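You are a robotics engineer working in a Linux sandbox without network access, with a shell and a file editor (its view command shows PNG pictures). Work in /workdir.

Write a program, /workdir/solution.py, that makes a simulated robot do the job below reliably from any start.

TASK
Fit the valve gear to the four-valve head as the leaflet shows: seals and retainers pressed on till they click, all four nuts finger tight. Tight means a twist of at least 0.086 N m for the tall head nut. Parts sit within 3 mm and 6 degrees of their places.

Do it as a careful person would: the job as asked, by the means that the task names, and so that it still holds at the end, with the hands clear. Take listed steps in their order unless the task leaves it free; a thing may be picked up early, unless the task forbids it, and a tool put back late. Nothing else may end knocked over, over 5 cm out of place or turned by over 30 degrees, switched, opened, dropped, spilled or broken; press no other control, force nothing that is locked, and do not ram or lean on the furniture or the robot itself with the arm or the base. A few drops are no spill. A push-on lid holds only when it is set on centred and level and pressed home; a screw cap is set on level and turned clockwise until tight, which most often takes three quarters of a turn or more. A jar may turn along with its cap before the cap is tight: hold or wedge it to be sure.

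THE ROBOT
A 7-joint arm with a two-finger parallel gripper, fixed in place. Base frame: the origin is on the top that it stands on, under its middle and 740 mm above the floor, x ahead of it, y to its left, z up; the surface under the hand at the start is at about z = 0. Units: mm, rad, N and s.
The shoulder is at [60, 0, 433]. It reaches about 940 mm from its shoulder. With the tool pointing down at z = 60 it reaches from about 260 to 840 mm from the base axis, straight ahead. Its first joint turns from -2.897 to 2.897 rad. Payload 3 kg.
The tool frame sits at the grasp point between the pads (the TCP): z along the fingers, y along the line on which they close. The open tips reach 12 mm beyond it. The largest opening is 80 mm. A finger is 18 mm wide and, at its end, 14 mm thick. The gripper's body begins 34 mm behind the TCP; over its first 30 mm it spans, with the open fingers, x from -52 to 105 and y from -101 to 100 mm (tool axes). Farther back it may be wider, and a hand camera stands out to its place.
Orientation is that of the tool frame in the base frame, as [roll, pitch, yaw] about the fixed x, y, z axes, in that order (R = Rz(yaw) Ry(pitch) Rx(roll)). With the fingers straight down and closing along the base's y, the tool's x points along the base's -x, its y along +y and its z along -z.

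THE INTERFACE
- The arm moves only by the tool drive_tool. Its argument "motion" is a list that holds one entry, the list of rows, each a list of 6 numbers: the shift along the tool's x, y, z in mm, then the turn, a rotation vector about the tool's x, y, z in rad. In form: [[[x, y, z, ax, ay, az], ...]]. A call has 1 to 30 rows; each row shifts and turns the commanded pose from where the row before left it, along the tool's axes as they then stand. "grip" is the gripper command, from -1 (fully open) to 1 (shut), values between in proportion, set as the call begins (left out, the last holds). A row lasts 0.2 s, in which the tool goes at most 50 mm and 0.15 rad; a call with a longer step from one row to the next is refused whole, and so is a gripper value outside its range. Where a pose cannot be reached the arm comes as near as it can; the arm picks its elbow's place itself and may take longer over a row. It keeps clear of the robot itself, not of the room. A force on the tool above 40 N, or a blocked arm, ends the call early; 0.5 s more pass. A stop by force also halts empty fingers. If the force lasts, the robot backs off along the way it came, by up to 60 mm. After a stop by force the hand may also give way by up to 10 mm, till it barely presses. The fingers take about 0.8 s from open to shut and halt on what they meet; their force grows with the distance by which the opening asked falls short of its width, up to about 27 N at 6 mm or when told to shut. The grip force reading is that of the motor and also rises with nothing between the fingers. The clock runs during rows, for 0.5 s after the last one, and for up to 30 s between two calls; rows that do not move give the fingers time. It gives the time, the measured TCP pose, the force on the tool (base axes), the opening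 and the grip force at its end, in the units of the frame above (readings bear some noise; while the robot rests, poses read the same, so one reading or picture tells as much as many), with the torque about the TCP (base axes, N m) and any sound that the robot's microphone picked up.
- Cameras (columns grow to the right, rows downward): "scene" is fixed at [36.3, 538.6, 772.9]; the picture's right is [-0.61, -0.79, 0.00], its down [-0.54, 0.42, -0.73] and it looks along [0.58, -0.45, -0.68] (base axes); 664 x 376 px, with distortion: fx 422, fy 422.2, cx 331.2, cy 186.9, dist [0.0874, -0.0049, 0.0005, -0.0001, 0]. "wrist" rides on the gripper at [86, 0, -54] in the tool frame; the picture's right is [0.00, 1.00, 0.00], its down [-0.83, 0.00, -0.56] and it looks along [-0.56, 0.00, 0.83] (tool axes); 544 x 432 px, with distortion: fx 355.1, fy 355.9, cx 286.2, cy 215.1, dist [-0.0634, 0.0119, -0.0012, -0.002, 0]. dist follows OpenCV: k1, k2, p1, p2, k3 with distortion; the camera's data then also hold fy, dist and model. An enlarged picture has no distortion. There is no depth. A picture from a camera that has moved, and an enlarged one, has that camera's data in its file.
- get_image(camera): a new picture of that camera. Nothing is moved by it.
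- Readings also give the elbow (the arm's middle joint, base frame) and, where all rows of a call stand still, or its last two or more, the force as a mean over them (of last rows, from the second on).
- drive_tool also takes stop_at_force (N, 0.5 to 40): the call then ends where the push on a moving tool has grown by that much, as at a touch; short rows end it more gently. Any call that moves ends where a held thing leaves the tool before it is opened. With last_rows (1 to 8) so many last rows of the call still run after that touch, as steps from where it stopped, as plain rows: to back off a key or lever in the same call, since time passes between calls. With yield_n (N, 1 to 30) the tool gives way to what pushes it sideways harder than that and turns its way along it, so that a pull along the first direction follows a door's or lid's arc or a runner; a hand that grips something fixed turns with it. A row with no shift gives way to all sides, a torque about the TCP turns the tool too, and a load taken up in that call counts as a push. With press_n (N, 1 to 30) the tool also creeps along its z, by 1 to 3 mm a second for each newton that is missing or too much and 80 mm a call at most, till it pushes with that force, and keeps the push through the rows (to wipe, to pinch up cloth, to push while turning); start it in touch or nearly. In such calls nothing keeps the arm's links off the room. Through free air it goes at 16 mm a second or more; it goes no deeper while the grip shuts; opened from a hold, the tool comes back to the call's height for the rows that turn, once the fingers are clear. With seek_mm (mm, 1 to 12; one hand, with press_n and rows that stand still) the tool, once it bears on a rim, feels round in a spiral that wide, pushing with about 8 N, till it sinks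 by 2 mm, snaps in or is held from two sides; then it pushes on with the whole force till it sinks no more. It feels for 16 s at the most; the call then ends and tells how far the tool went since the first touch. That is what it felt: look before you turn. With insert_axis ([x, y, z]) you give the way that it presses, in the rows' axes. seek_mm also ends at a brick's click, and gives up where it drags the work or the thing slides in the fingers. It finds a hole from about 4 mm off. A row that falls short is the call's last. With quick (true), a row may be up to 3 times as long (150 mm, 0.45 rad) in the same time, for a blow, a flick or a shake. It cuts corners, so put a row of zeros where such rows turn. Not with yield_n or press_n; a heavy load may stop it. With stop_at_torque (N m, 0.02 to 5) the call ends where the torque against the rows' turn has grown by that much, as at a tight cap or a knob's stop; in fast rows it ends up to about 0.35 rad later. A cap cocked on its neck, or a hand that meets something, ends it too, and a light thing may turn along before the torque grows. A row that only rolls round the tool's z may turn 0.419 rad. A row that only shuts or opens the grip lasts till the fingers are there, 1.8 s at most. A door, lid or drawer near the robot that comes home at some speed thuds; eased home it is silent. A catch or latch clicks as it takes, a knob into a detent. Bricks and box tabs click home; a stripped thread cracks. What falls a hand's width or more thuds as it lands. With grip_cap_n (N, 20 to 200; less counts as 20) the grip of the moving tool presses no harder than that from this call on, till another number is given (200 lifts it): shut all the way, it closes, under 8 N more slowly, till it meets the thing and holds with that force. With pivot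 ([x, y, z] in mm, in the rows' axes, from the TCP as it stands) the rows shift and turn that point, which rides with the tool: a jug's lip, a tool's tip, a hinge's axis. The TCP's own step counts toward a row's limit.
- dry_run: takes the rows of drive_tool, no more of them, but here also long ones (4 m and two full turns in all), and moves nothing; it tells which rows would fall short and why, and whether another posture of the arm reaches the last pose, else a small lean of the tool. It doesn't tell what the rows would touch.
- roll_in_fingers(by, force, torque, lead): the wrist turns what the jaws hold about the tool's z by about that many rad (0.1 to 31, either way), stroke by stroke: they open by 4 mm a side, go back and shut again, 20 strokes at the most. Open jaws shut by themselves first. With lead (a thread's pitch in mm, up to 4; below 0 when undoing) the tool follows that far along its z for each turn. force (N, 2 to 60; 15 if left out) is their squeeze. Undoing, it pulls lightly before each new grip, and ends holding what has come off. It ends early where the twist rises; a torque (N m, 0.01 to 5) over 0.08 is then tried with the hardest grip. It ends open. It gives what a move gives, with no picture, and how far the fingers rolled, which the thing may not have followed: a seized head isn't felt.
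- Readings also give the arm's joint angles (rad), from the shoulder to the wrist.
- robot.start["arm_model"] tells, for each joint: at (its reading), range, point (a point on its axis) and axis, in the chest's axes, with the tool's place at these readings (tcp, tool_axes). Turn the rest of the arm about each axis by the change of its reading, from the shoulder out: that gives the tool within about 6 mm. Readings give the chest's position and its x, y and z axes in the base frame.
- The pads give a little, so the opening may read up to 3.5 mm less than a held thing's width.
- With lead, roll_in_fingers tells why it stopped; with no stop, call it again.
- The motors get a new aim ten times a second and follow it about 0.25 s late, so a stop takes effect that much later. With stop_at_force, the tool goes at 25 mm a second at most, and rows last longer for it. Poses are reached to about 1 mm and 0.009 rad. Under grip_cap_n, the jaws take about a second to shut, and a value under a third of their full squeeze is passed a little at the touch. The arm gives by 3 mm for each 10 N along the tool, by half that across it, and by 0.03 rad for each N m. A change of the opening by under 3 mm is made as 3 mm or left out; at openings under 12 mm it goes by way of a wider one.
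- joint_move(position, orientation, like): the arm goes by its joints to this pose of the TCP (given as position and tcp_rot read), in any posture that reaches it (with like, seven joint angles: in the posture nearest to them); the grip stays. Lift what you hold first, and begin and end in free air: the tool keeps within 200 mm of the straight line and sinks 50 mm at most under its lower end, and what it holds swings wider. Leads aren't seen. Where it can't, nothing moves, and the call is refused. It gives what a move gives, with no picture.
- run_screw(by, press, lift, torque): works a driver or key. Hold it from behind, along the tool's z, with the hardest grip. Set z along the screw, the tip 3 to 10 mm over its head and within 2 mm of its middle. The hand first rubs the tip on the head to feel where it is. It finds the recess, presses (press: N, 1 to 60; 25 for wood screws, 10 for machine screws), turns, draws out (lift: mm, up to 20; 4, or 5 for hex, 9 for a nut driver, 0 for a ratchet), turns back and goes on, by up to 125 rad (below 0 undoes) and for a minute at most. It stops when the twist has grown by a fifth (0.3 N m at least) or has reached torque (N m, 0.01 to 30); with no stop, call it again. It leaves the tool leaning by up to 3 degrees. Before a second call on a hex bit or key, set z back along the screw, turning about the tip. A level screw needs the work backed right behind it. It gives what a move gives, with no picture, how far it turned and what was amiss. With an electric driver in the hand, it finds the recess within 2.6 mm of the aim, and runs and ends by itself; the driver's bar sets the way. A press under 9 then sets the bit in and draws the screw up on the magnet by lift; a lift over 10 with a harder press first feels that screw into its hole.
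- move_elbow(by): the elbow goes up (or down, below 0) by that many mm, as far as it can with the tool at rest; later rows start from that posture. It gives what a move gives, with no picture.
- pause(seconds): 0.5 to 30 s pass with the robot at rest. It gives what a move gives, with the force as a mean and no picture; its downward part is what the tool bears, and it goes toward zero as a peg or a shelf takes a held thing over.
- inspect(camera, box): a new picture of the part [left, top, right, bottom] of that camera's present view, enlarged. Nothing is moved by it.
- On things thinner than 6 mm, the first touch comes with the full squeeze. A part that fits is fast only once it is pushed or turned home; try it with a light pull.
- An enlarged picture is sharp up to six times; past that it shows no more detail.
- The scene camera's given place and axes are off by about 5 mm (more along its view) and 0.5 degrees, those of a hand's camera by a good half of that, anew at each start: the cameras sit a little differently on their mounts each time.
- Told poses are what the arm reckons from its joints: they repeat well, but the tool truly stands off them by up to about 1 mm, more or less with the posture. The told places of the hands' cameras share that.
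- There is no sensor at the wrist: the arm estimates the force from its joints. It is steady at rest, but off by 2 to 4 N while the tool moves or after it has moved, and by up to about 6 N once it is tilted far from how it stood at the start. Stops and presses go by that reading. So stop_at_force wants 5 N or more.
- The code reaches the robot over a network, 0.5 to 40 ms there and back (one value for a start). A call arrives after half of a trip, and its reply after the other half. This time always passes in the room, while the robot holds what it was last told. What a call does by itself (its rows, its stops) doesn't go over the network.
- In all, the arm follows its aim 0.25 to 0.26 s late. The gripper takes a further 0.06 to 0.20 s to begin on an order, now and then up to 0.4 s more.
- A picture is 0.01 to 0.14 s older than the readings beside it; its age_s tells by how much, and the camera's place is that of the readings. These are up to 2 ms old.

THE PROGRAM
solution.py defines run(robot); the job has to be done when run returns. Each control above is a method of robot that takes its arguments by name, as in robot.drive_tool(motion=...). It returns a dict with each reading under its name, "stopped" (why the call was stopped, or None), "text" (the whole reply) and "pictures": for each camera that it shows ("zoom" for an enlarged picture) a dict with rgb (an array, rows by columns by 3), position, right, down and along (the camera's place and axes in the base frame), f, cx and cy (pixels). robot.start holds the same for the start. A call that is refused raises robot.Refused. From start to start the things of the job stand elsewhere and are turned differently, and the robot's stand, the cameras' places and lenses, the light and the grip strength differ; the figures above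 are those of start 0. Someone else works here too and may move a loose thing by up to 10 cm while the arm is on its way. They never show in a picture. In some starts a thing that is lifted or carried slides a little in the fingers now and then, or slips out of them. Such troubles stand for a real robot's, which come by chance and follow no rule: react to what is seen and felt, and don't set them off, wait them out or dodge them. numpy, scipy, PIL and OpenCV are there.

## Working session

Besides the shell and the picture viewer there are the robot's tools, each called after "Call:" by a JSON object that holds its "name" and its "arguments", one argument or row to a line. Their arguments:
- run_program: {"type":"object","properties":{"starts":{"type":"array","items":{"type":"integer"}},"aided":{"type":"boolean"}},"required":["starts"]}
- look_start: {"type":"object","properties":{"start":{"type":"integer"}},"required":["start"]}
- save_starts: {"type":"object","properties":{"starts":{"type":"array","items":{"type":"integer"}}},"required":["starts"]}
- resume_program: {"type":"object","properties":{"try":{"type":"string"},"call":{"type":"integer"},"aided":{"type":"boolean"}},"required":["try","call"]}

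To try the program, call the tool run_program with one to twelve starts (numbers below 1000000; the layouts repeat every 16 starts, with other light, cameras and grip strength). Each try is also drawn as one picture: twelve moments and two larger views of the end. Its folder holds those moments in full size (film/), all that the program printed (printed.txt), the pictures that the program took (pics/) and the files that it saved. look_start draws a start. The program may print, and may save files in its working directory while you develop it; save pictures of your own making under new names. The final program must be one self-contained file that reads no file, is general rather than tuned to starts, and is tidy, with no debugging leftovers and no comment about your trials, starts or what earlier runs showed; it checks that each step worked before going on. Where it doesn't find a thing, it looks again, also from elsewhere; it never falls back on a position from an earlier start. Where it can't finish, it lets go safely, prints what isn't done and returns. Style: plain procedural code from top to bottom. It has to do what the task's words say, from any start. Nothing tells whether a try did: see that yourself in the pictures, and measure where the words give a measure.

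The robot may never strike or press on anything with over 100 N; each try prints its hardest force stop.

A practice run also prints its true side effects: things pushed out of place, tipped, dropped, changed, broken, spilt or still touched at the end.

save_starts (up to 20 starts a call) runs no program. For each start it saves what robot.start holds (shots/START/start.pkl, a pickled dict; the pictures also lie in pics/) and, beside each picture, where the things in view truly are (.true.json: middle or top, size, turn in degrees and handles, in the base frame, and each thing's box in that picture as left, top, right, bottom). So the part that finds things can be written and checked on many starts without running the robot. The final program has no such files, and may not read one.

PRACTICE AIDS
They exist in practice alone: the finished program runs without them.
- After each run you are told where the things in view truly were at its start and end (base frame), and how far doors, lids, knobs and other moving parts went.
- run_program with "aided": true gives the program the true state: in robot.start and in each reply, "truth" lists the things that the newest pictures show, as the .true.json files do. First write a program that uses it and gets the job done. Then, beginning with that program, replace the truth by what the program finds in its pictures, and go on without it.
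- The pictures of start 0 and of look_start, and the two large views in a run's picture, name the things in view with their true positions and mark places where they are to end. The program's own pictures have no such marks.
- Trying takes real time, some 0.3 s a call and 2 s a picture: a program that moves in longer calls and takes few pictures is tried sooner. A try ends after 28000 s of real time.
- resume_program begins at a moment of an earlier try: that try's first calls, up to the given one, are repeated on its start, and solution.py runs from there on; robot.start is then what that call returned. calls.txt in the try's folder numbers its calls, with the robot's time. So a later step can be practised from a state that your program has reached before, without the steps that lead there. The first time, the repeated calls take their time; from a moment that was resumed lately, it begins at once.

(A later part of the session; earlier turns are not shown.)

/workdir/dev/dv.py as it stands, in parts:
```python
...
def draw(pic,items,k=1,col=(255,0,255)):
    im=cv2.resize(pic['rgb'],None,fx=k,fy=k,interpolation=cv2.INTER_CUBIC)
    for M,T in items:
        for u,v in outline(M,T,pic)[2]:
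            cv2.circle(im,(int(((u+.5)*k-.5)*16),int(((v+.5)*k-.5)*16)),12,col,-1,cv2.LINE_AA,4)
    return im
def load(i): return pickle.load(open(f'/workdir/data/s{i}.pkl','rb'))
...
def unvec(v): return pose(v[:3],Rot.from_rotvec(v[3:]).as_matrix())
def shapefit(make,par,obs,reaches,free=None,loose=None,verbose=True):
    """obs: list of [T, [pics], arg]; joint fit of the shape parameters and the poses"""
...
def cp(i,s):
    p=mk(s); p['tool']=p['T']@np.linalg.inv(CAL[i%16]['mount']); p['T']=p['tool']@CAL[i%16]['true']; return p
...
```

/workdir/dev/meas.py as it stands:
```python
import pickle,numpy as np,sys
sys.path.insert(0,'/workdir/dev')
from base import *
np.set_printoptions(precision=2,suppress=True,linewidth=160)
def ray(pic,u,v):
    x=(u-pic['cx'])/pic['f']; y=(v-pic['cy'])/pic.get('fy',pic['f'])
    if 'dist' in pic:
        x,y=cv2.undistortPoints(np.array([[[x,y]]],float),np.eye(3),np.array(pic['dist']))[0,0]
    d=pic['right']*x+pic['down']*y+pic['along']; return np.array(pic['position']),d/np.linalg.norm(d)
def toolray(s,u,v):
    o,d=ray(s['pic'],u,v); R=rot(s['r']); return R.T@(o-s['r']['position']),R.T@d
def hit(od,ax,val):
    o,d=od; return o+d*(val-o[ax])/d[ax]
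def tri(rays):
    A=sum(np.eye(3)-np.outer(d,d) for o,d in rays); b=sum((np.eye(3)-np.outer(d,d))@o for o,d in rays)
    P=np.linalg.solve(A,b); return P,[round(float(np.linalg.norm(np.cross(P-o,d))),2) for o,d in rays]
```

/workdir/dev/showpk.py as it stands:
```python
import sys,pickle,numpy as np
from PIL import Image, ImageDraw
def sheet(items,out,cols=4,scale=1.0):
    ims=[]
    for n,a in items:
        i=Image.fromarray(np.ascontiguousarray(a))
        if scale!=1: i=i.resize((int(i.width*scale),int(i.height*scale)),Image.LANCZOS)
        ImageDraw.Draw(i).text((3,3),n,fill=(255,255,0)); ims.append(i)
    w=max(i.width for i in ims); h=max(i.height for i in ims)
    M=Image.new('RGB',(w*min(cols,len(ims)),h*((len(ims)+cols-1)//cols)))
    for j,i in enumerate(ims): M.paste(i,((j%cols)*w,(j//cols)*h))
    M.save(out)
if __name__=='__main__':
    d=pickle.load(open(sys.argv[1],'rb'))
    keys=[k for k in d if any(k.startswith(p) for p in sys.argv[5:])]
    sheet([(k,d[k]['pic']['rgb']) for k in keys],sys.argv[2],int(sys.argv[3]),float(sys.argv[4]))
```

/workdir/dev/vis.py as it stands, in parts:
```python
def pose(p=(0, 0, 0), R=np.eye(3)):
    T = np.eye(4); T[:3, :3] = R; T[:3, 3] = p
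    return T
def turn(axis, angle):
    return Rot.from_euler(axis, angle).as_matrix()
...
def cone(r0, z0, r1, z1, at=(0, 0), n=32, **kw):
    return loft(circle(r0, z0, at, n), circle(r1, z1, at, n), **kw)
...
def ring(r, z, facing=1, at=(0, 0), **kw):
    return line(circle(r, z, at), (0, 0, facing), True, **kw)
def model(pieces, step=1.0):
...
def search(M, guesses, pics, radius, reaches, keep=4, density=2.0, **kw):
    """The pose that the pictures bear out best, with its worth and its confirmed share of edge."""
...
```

View /tmp/m.png

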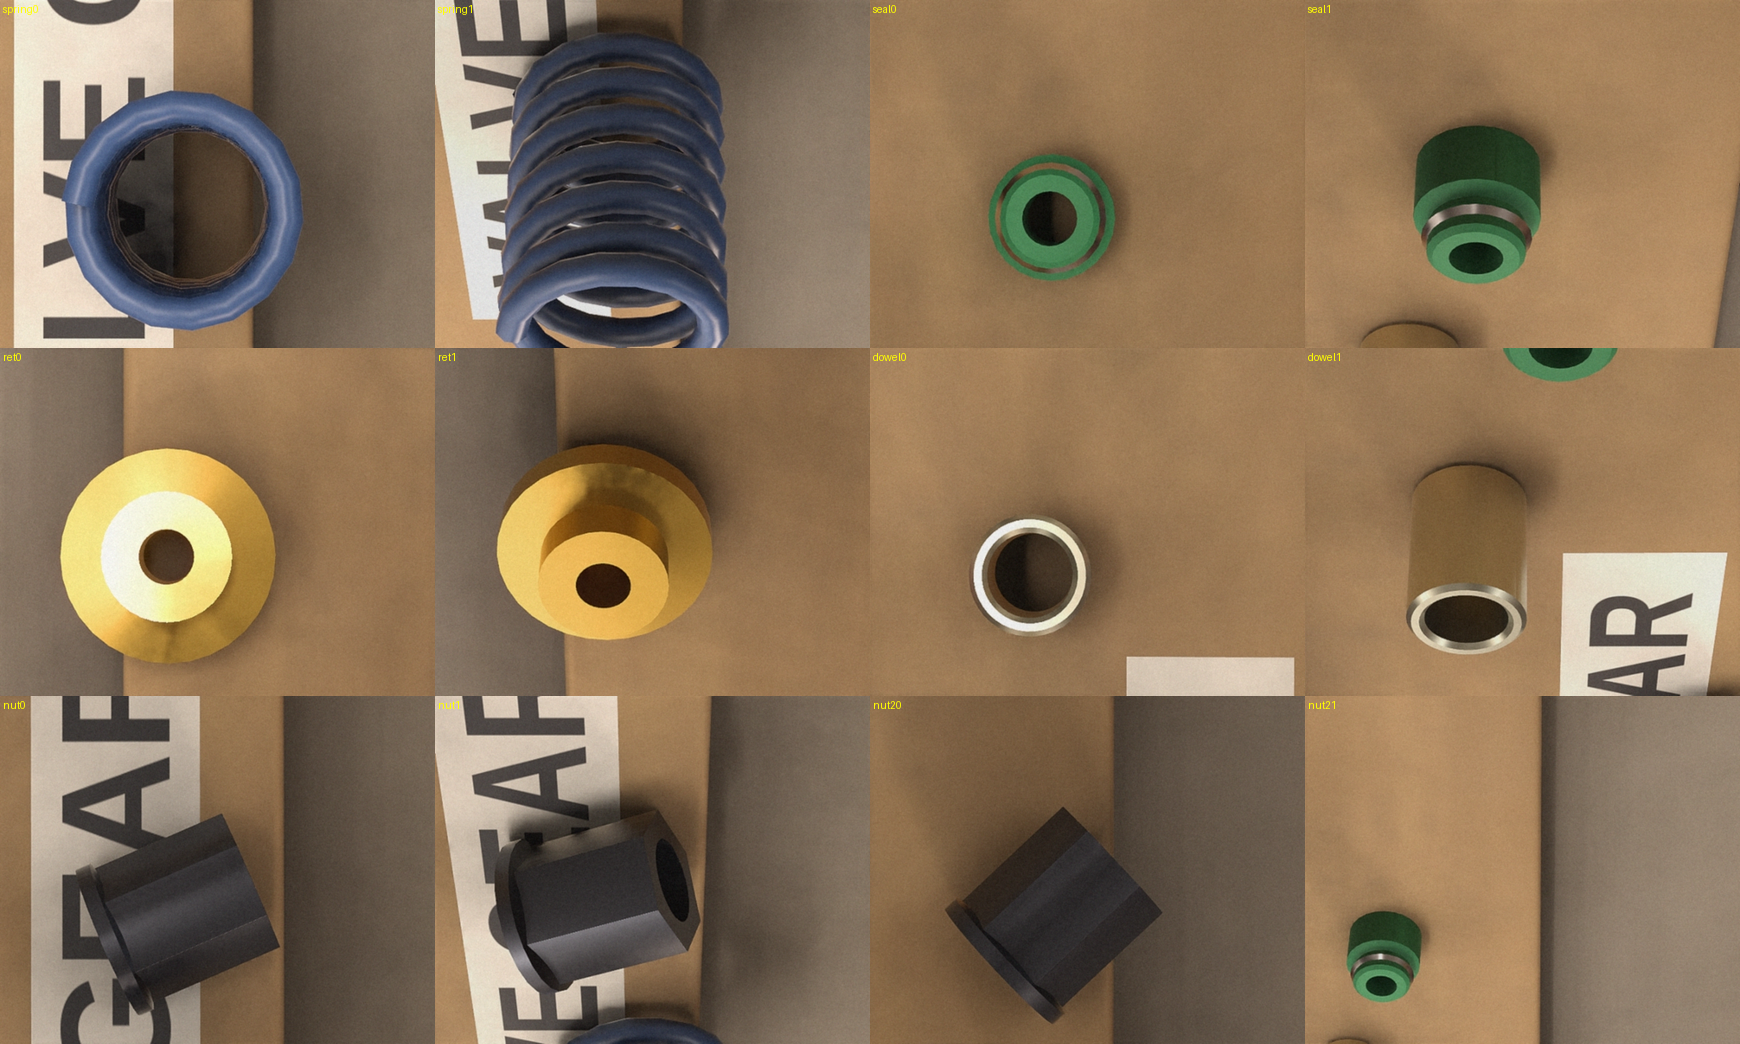

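View /tmp/m2.png

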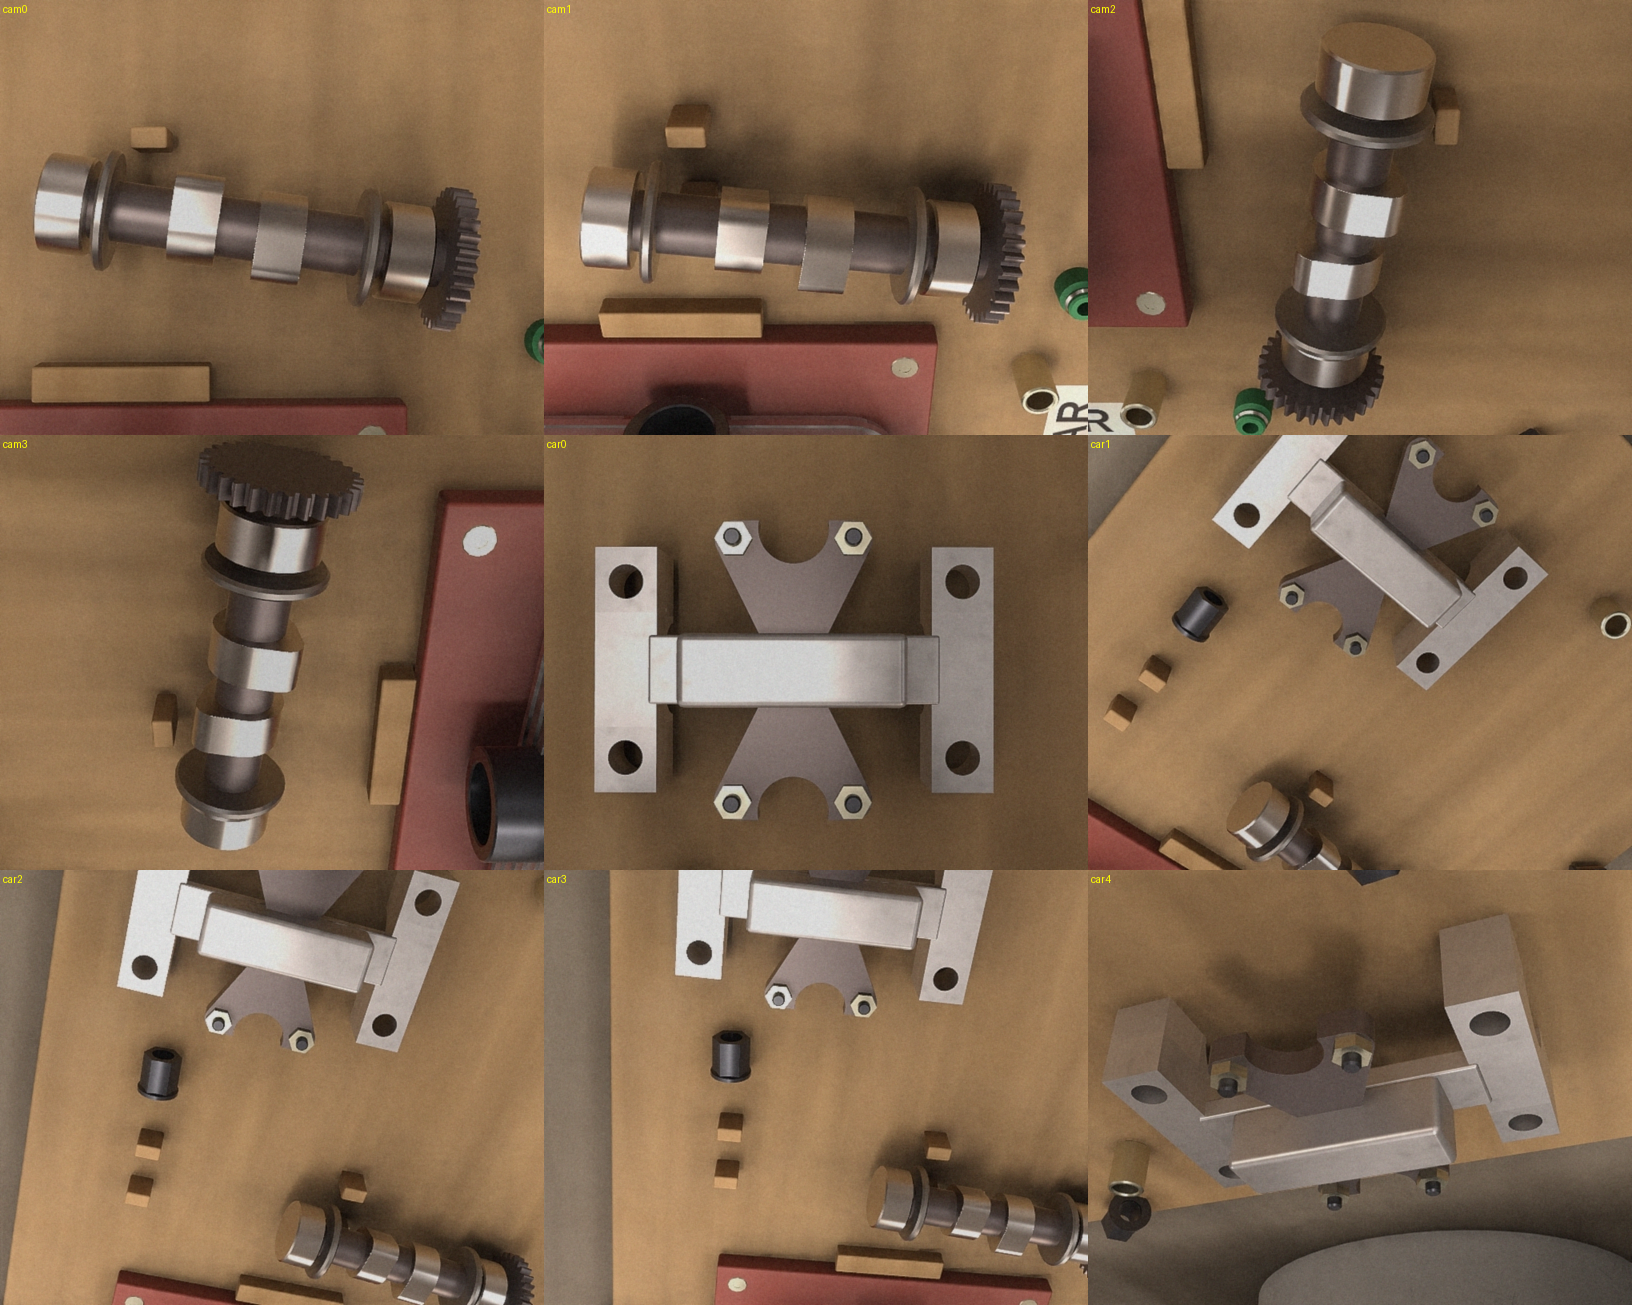

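```bash
cd /workdir/dev && cat > mkparts.py <<'E'
from dv import *
G=unvec(np.r_[-.22,.16,.23,-.0011,-.0012,-.0025])
out=[]
for i in range(16):
    d=load(i)
    for k in d:
        if k[0] in 'pq' and k[1:].isdigit():
            p=cp(i,d[k]); p['T']=p['tool']@G@np.linalg.inv(p['tool'])@p['T']
            out.append((i,k,d[k]['truth'],p))
pickle.dump(out,open('../data/parts.pkl','wb'))
print(len(out)); print(out[0][2])
E
python3 mkparts.py; python3 - <<'E'
from dv import *
L=pickle.load(open('../data/parts.pkl','rb'))
from collections import Counter
print(Counter(t['name'] for i,k,t,p in L))
for i in range(16):
    print(i,[(t['name'].split()[-1][:3],[int(v) for v in t['centre']],{k:v for k,v in t.items() if k not in('name','centre','box','size','top','turn')}) for j,k,t,p in L if j==i and k[0]=='p'][:1])
E
```

```text
410
{'name': 'hollow dowel', 'centre': [240.0, 52.0, 20.0], 'size': [12.0, 12.0, 16.0], 'yaw': -64.0, 'tilt': 0, 'foot_top_z': [12.0, 28.0]}
Counter({'stem seal': 105, 'spring retainer': 103, 'valve spring': 102, 'hollow dowel': 48, 'camshaft': 27, 'rocker carrier': 17, 'tall head nut': 8})
0 [('dow', [240, 52, 20], {'yaw': -64.0, 'tilt': 0, 'foot_top_z': [12.0, 28.0]})]
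1 [('dow', [79, 361, 8], {'yaw': -177.0, 'tilt': 0, 'foot_top_z': [0.0, 16.0]})]
2 [('car', [186, 333, 27], {'yaw': 26.0, 'tilt': 8, 'foot_top_z': [0.0, 54.0]})]
3 [('car', [175, 210, 32], {'yaw': 180.0, 'tilt': 0, 'foot_top_z': [12.0, 52.0]})]
4 [('spr', [133, -749, 29], {'yaw': -51.0, 'tilt': 0, 'foot_top_z': [12.0, 46.0]})]
5 [('cam', [121, 342, 22], {'yaw': 89.0, 'tilt': 15, 'foot_top_z': [-8.0, 53.0]})]
6 [('spr', [660, -447, 29], {'yaw': -63.0, 'tilt': 0, 'foot_top_z': [12.0, 46.0]})]
7 [('sea', [203, -780, 18], {'yaw': -13.0, 'tilt': 0, 'foot_top_z': [12.0, 24.0]})]
8 [('car', [225, 210, 32], {'yaw': -180.0, 'tilt': 0, 'foot_top_z': [12.0, 52.0]})]
9 [('spr', [754, -351, 29], {'yaw': 137.0, 'tilt': 0, 'foot_top_z': [12.0, 46.0]})]
10 [('ret', [374, -176, 6], {'yaw': -145.0, 'tilt': 0, 'foot_top_z': [0.0, 12.0]})]
11 [('ret', [683, -527, 6], {'yaw': -20.0, 'tilt': 0, 'foot_top_z': [0.0, 12.0]})]
12 [('ret', [783, -356, 6], {'yaw': 130.0, 'tilt': 0, 'foot_top_z': [0.0, 12.0]})]
13 [('car', [122, 311, 28], {'yaw': 5.0, 'tilt': 15, 'foot_top_z': [-2.0, 57.0]})]
14 [('car', [209, 109, 27], {'yaw': -174.0, 'tilt': 8, 'foot_top_z': [0.0, 54.0]})]
15 [('dow', [144, 396, 20], {'yaw': -143.0, 'tilt': 0, 'foot_top_z': [12.0, 28.0]})]
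```

```bash
cd /workdir/dev && python3 - <<'E'
from dv import *
L=pickle.load(open('../data/parts.pkl','rb'))
it=[]
for nm,n in (('stem seal',6),('spring retainer',9),('hollow dowel',3),('valve spring',4),('tall head nut',8)):
    S=[(i,k,t,p) for i,k,t,p in L if t['name']==nm and t['tilt']>10]
    print(nm,len(S),[(i,t['tilt']) for i,k,t,p in S if k[0]=='p'])
    for i,k,t,p in S[::max(1,len(S)//n)][:n]:
        it.append(('%d %s t%d'%(i,k,t['tilt']),p['rgb'][40:392,96:448]))
sheet(it,'/tmp/m.png',6,0.85)
E
```

```text
stem seal 5 [(2, 90), (3, 90), (14, 90)]
spring retainer 8 [(2, 64), (4, 180), (6, 28), (8, 54), (9, 180), (13, 180)]
hollow dowel 2 [(7, 90), (9, 90)]
valve spring 13 [(5, 90), (5, 90), (7, 90), (8, 90), (9, 90), (11, 90), (12, 90), (15, 90), (15, 90)]
tall head nut 8 [(3, 90), (5, 90), (10, 90), (11, 90), (12, 90)]
```

View /tmp/m.png

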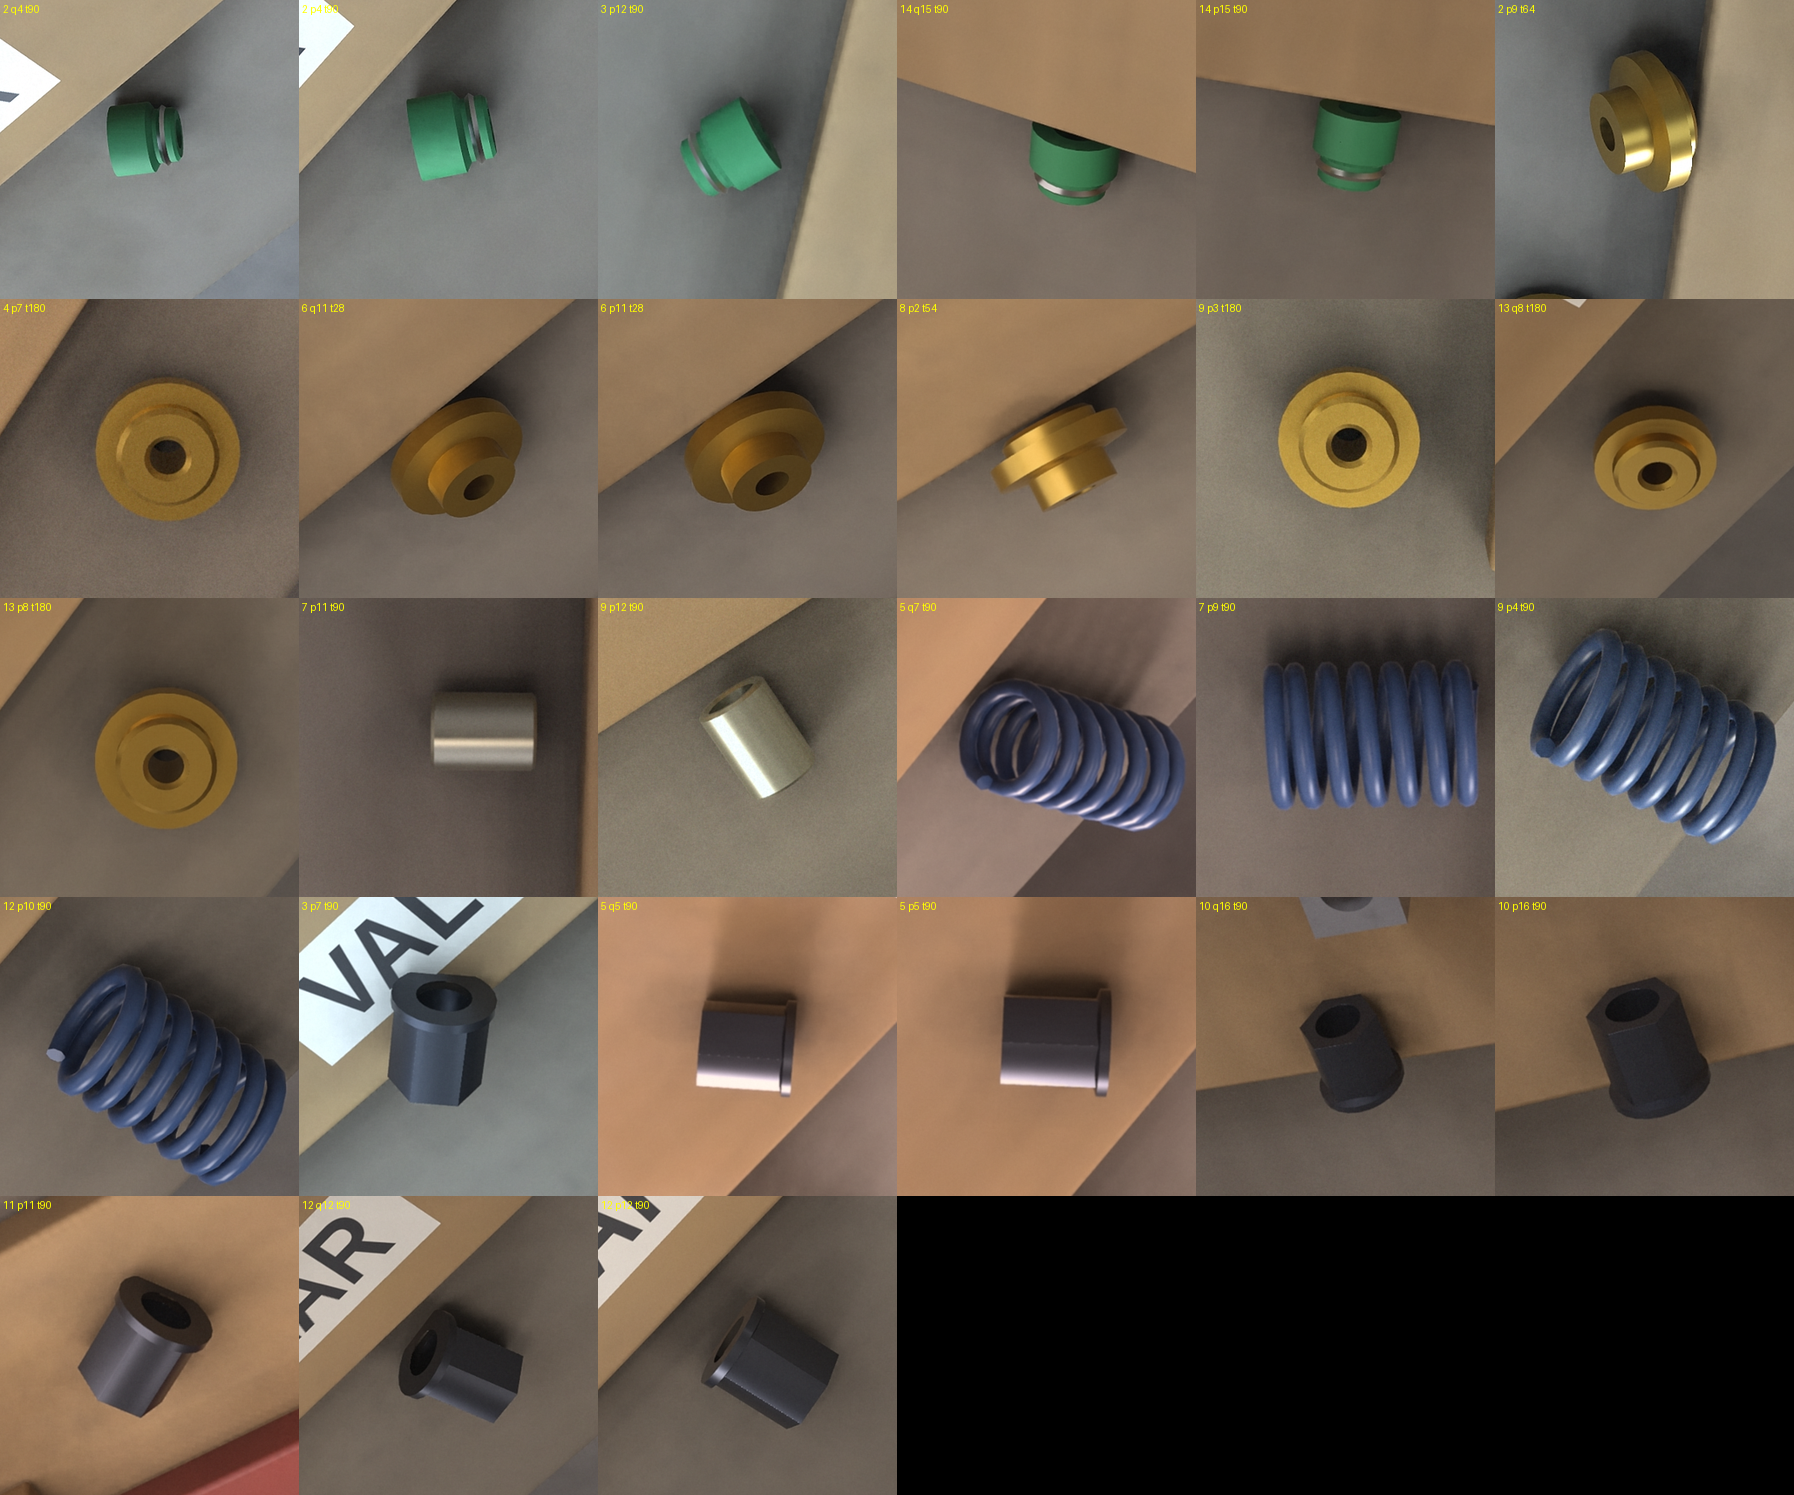

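```bash
cd /workdir/dev && cat > t_small.py <<'E'
from dv import *
def lathe(pr,rims=None):
    o=[]
    for k,((r0,z0),(r1,z1)) in enumerate(zip(pr,pr[1:])):
        if z1-z0>1e-3: o.append(cone(r0,z0,r1,z1,rims=(k==0 or abs(pr[k-1][1]-z0)<1e-3,1)))
    return o
def seal(p,_=0):
    return model(lathe([(p['r0'],-6),(p['r0'],p['z1']),(p['r2'],p['z2']),(p['r2'],p['z3']),(p['r3'],p['z3']),(p['r3'],p['z4']),(p['r4'],p['z4']),(p['r4'],p['z5']),(p['r6'],p['z6'])])+[ring(p['h'],p['z6']),ring(p['hb'],-6,-1)],.5)
def ret(p,_=0):
    return model(lathe([(p['r0'],-6),(p['r1'],p['z1']),(p['r1'],p['z2']),(p['r2'],p['z2']),(p['r2'],p['z3']),(p['r4'],p['z4']),(p['r4'],p['z5'])])+[ring(p['h'],p['z5']),ring(p['hb'],-6,-1)],.5)
def dowel(p,_=0):
    return model(lathe([(p['r0'],-p['z0']),(p['r1'],-p['z1']),(p['r1'],p['z1']),(p['r0'],p['z0'])])+[ring(p['h'],p['z0']),ring(p['h'],-p['z0'],-1)],.5)
def nut(p,_=0):
    return model([cone(p['rf'],-p['z0'],p['rf'],p['z1']),cone(p['r'],p['z1'],p['r'],p['z0'],n=6,rims=(0,1)),ring(p['h'],p['z0']),ring(p['hb'],-p['z0'],-1)],.5)
def spring(p,_=0):
    return model([cone(p['r'],-p['z'],p['r'],p['z']),ring(p['h'],p['zh']),ring(p['h'],-p['zh'],-1)],.7)
K={'stem seal':(seal,dict(r0=6.5,z1=1,r2=5,z2=2.4,z3=3.2,r3=5.5,z4=4.2,r4=5,z5=5.2,r6=4.2,z6=6,h=2.7,hb=4.9)),
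 'spring retainer':(ret,dict(r0=7,r1=7.6,z1=-5.2,z2=-3.5,r2=11,z3=-.5,r4=6.5,z4=1,z5=6,h=2.7,hb=3.4)),
 'hollow dowel':(dowel,dict(r0=5.4,r1=6,z0=8,z1=7.4,h=4.7)),
 'tall head nut':(nut,dict(rf=8.2,z0=8,z1=-6.5,r=7.5,h=4,hb=4)),
 'valve spring':(spring,dict(r=11.3,z=15.6,h=8.2,zh=15.5))}
if __name__=='__main__':
  L=pickle.load(open('../data/parts.pkl','rb')); ims=[]
  for nm in sys.argv[1:]:
    nm=[k for k in K if nm in k][-1]
    make,p=K[nm]; M=make(p); obs=[]; fs=[]
    S=[s for s in L if s[2]['name']==nm]
    S=[s for s in S if s[2]['tilt']>10]+[s for s in S if s[2]['tilt']<=10][::3]
    for i,k,t,pic in S:
        tl=np.radians(t['tilt'])
        G=[pose(np.add(t['centre'],(0,0,.7)),turn('z',a)@turn('y',tl)@turn('z',np.pi/6)) for a in (np.arange(36)*np.pi/18 if 10<t['tilt']<170 else [0])]
        s,f,T=search(M,G,[pic],5,[1,.7,.5,.3,.2,.2],keep=3,density=4,loose=(3,3,.5,.1,.1,.1) if 10<t['tilt']<170 else (3,3,.3,.003,.003,.003))
        fs.append(f)
        if f>0.35: obs.append([T,[pic],0])
    print(nm,np.round(fs,2))
    shapefit(make,p,obs,[.4,.3,.3,.2,.2,.15,.15],loose=(1,1,.02,.02,.02,.02))
    M=make(p)
    ims+=[('',draw(o[1][0],[(M,o[0])],1.3)[80:480,150:560]) for o in (obs[1],obs[3],obs[-1],obs[-3])]
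  sheet(ims,'/tmp/m.png',4,0.9)
E
python3 t_small.py seal ret dowel nut valve
```

```text
stem seal [0.74 0.74 0.56 0.46 0.55 0.8  0.8  0.81 0.81 0.82 0.78 0.84 0.79 0.8  0.81 0.78 0.8  0.82 0.81 0.78 0.79 0.82 0.81 0.81 0.82 0.82 0.85 0.79 0.81 0.8  0.82
 0.82 0.83 0.82 0.83 0.81 0.8  0.82 0.81]
r0=6.48(0.01) z1=0.96(0.03) r2=5.23(0.03) z2=2.78(0.04) z3=3.45(0.03) r3=5.62(0.01) z4=4.17(0.03) r4=4.98(0.01) z5=5.35(0.03) r6=4.40(0.01) z6=6.01(0.03) h=2.72(0.01) hb=5.29(0.17)
spring retainer [0.62 0.69 0.58 0.57 0.52 0.71 0.63 0.69 0.65 0.64 0.73 0.67 0.66 0.62 0.63 0.56 0.65 0.63 0.61 0.6  0.75 0.63 0.74 0.55 0.61 0.54 0.64 0.6  0.78 0.55 0.7
 0.63 0.86 0.64 0.67 0.58 0.81 0.63 0.66 0.59]
r0=6.98(0.02) r1=7.78(0.02) z1=-5.20(0.05) z2=-3.03(0.04) r2=10.98(0.01) z3=0.51(0.04) r4=6.50(0.01) z4=1.23(0.04) z5=6.00(0.04) h=2.72(0.01) hb=3.57(0.03)
hollow dowel [0.73 0.73 0.7  0.83 0.85 0.78 0.7  0.79 0.77 0.84 0.72 0.8  0.77 0.83 0.76 0.79 0.75 0.82]
r0=5.51(0.01) r1=6.01(0.01) z0=8.01(0.02) z1=7.44(0.02) h=4.71(0.01)
tall head nut [0.76 0.81 0.87 0.66 0.7  0.75 0.75 0.77]
rf=8.15(0.02) z0=7.97(0.02) z1=-6.42(0.03) r=7.49(0.01) h=4.30(0.05) hb=4.33(0.04)
valve spring [0.5  0.45 0.56 0.45 0.52 0.46 0.52 0.56 0.47 0.45 0.48 0.57 0.41 0.59 0.6  0.7  0.61 0.66 0.67 0.59 0.61 0.6  0.53 0.67 0.63 0.5  0.61 0.82 0.57 0.57 0.64
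 0.62 0.53 0.61 0.65 0.84 0.63 0.66 0.56 0.63 0.65 0.59 0.64]
r=11.20(0.01) z=15.60(0.01) h=8.21(0.01) zh=15.57(0.02)
```

View /tmp/m.png

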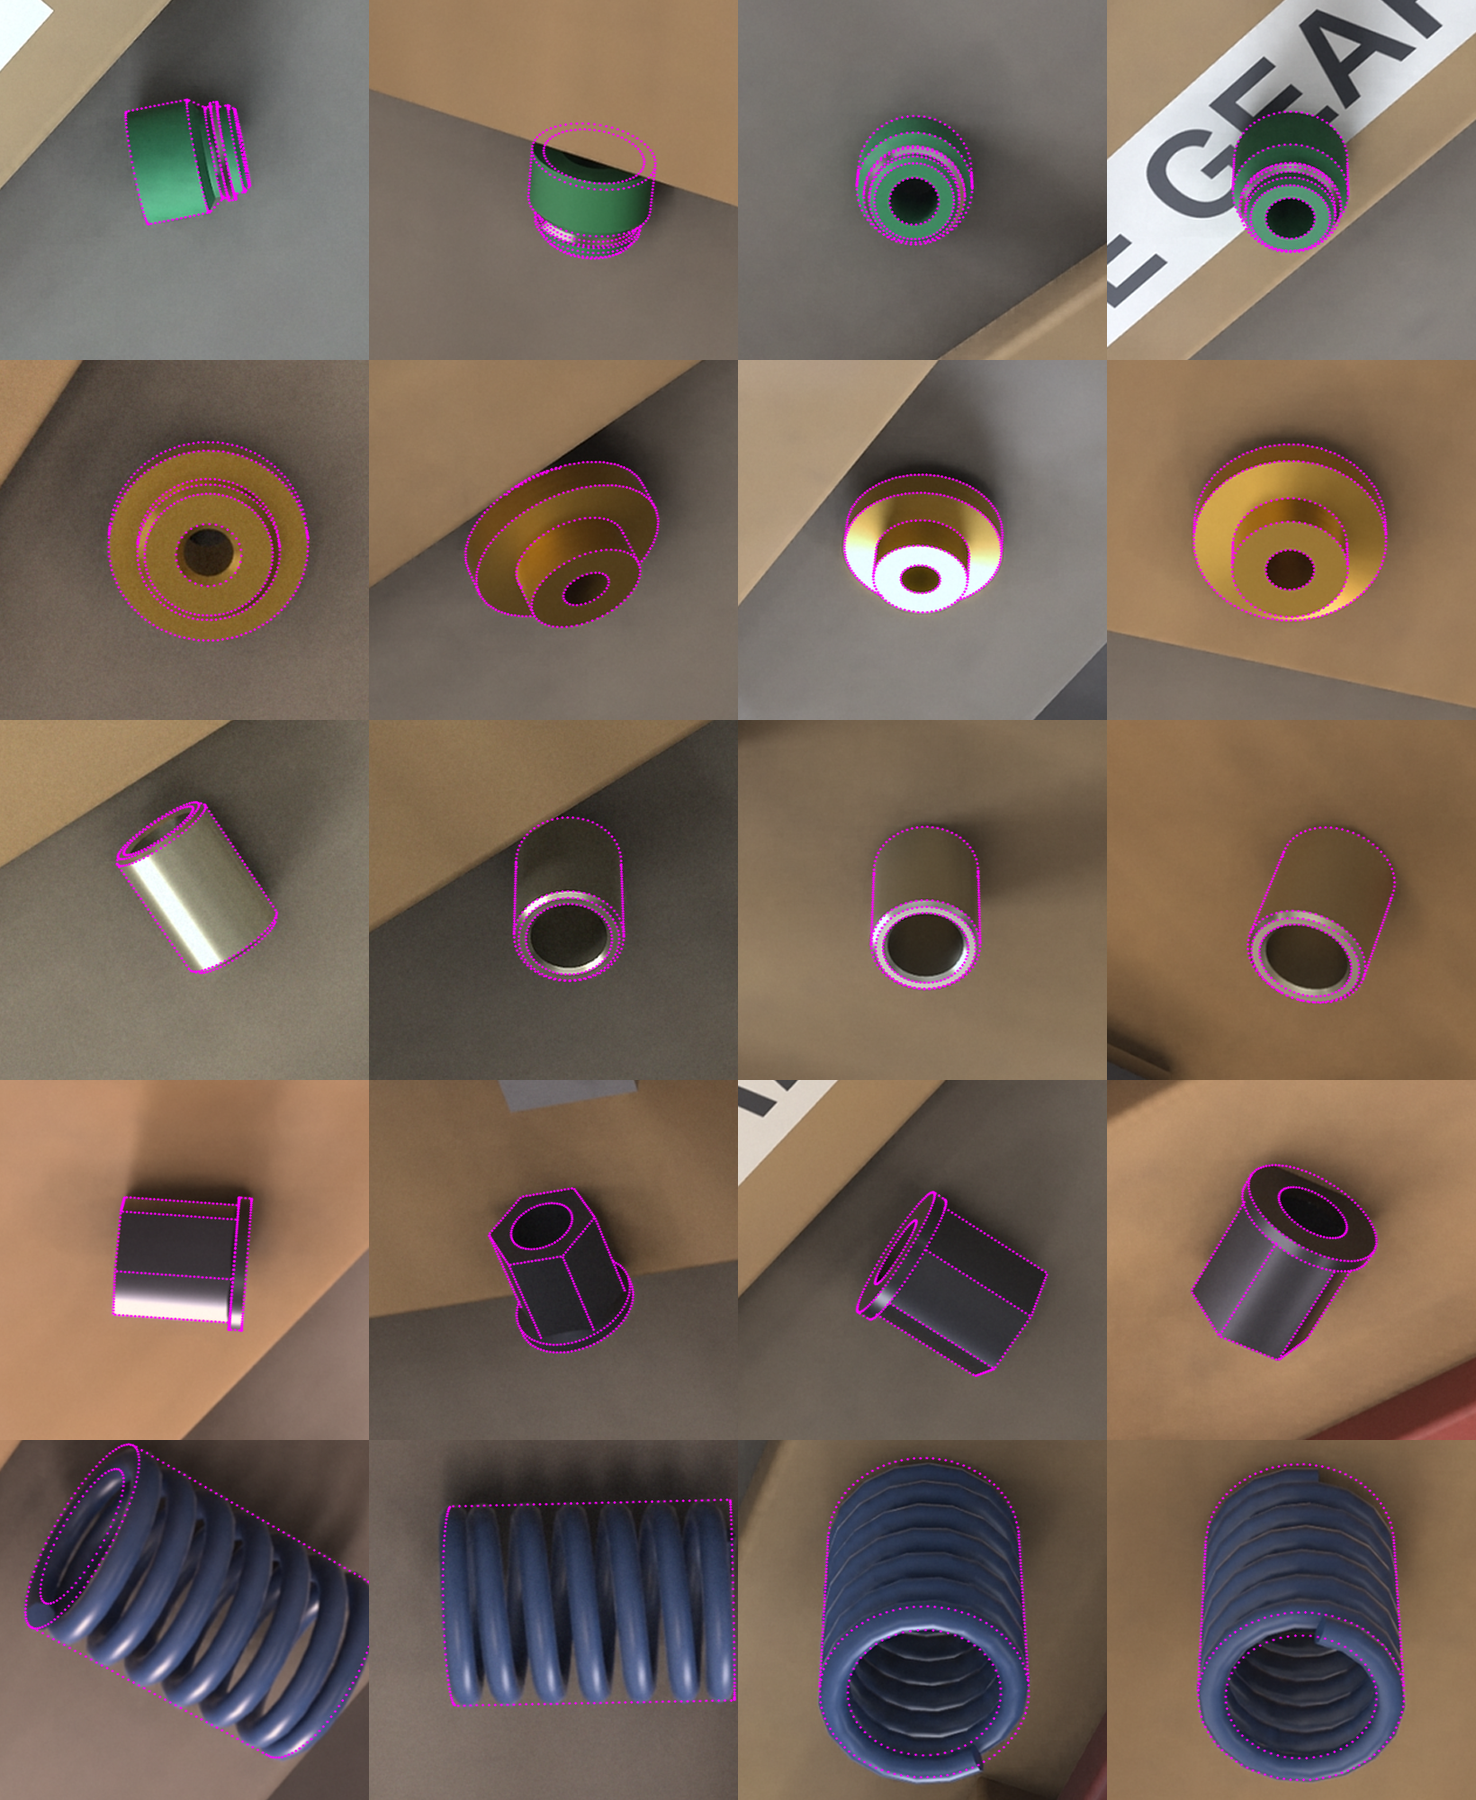

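```bash
cd /workdir/dev && python3 - <<'E'
from dv import *
L=pickle.load(open('../data/parts.pkl','rb'))
it=[]
for i,k,t,p in L:
    if t['name']=='camshaft' and k[0]=='p':
        print(i,t['centre'],t['size'],t['yaw'],t['tilt'],t['foot_top_z']); it.append(('%d %s'%(i,k),p['rgb']))
sheet(it,'/tmp/m.png',4,0.85)
for i,k,t,p in L:
    if t['name']=='rocker carrier' and k[0]=='p': print(i,t['centre'],t['size'],t['yaw'],t['tilt'],t['foot_top_z'])
E
```

```text
0 [404.0, 48.0, 32.0] [35.0, 109.0, 35.0] 172.0 3 [12.0, 53.0]
1 [264.0, 467.0, 22.0] [35.0, 109.0, 35.0] 84.0 101 [-8.0, 53.0]
2 [357.0, 140.0, 28.0] [35.0, 109.0, 35.0] -1.0 11 [7.0, 50.0]
3 [290.0, 230.0, 35.0] [35.0, 109.0, 35.0] 180.0 0 [18.0, 53.0]
4 [79.0, -293.0, 16.0] [35.0, 109.0, 35.0] 2.0 169 [-5.0, 38.0]
5 [121.0, 342.0, 22.0] [35.0, 109.0, 35.0] 89.0 15 [-8.0, 53.0]
6 [269.0, 167.0, 22.0] [35.0, 109.0, 35.0] 40.0 15 [-8.0, 53.0]
7 [367.0, -121.0, 22.0] [35.0, 109.0, 35.0] -24.0 15 [-8.0, 53.0]
8 [340.0, 230.0, 35.0] [35.0, 109.0, 35.0] 180.0 0 [18.0, 53.0]
9 [296.0, 179.0, 22.0] [35.0, 109.0, 35.0] 33.0 15 [-8.0, 53.0]
10 [764.0, 194.0, 24.0] [35.0, 109.0, 35.0] 147.0 95 [-1.0, 49.0]
11 [272.0, -191.0, 34.0] [35.0, 109.0, 35.0] -43.0 11 [5.0, 62.0]
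12 [239.0, 142.0, 22.0] [35.0, 109.0, 35.0] 17.0 15 [-8.0, 53.0]
13 [460.0, 333.0, 28.0] [35.0, 109.0, 35.0] 107.0 11 [7.0, 50.0]
14 [290.0, 180.0, 35.0] [35.0, 109.0, 35.0] 180.0 0 [18.0, 53.0]
15 [325.0, 157.0, 28.0] [35.0, 109.0, 35.0] 167.0 17 [-5.0, 62.0]
0 [275.0, -40.0, 32.0] [76.0, 104.0, 40.0] 180.0 0 [12.0, 52.0]
1 [175.0, 260.0, 32.0] [76.0, 104.0, 40.0] -180.0 0 [12.0, 52.0]
2 [186.0, 333.0, 27.0] [76.0, 104.0, 40.0] 26.0 8 [0.0, 54.0]
3 [175.0, 210.0, 32.0] [76.0, 104.0, 40.0] 180.0 0 [12.0, 52.0]
4 [210.0, -175.0, 32.0] [76.0, 104.0, 40.0] 90.0 0 [12.0, 52.0]
5 [254.0, 154.0, 32.0] [76.0, 104.0, 40.0] 6.0 0 [12.0, 52.0]
6 [245.0, -39.0, 27.0] [76.0, 104.0, 40.0] -37.0 8 [0.0, 54.0]
7 [160.0, -175.0, 32.0] [76.0, 104.0, 40.0] 90.0 0 [12.0, 52.0]
8 [225.0, 210.0, 32.0] [76.0, 104.0, 40.0] -180.0 0 [12.0, 52.0]
9 [260.0, -40.0, 32.0] [76.0, 104.0, 40.0] 12.0 0 [12.0, 52.0]
10 [696.0, 400.0, 32.0] [76.0, 104.0, 40.0] 45.0 0 [12.0, 52.0]
11 [312.0, -19.0, 32.0] [76.0, 104.0, 40.0] -133.0 0 [12.0, 52.0]
13 [122.0, 311.0, 28.0] [76.0, 104.0, 40.0] 5.0 15 [-2.0, 57.0]
14 [209.0, 109.0, 27.0] [76.0, 104.0, 40.0] -174.0 8 [0.0, 54.0]
15 [225.0, 210.0, 32.0] [76.0, 104.0, 40.0] -180.0 0 [12.0, 52.0]
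```

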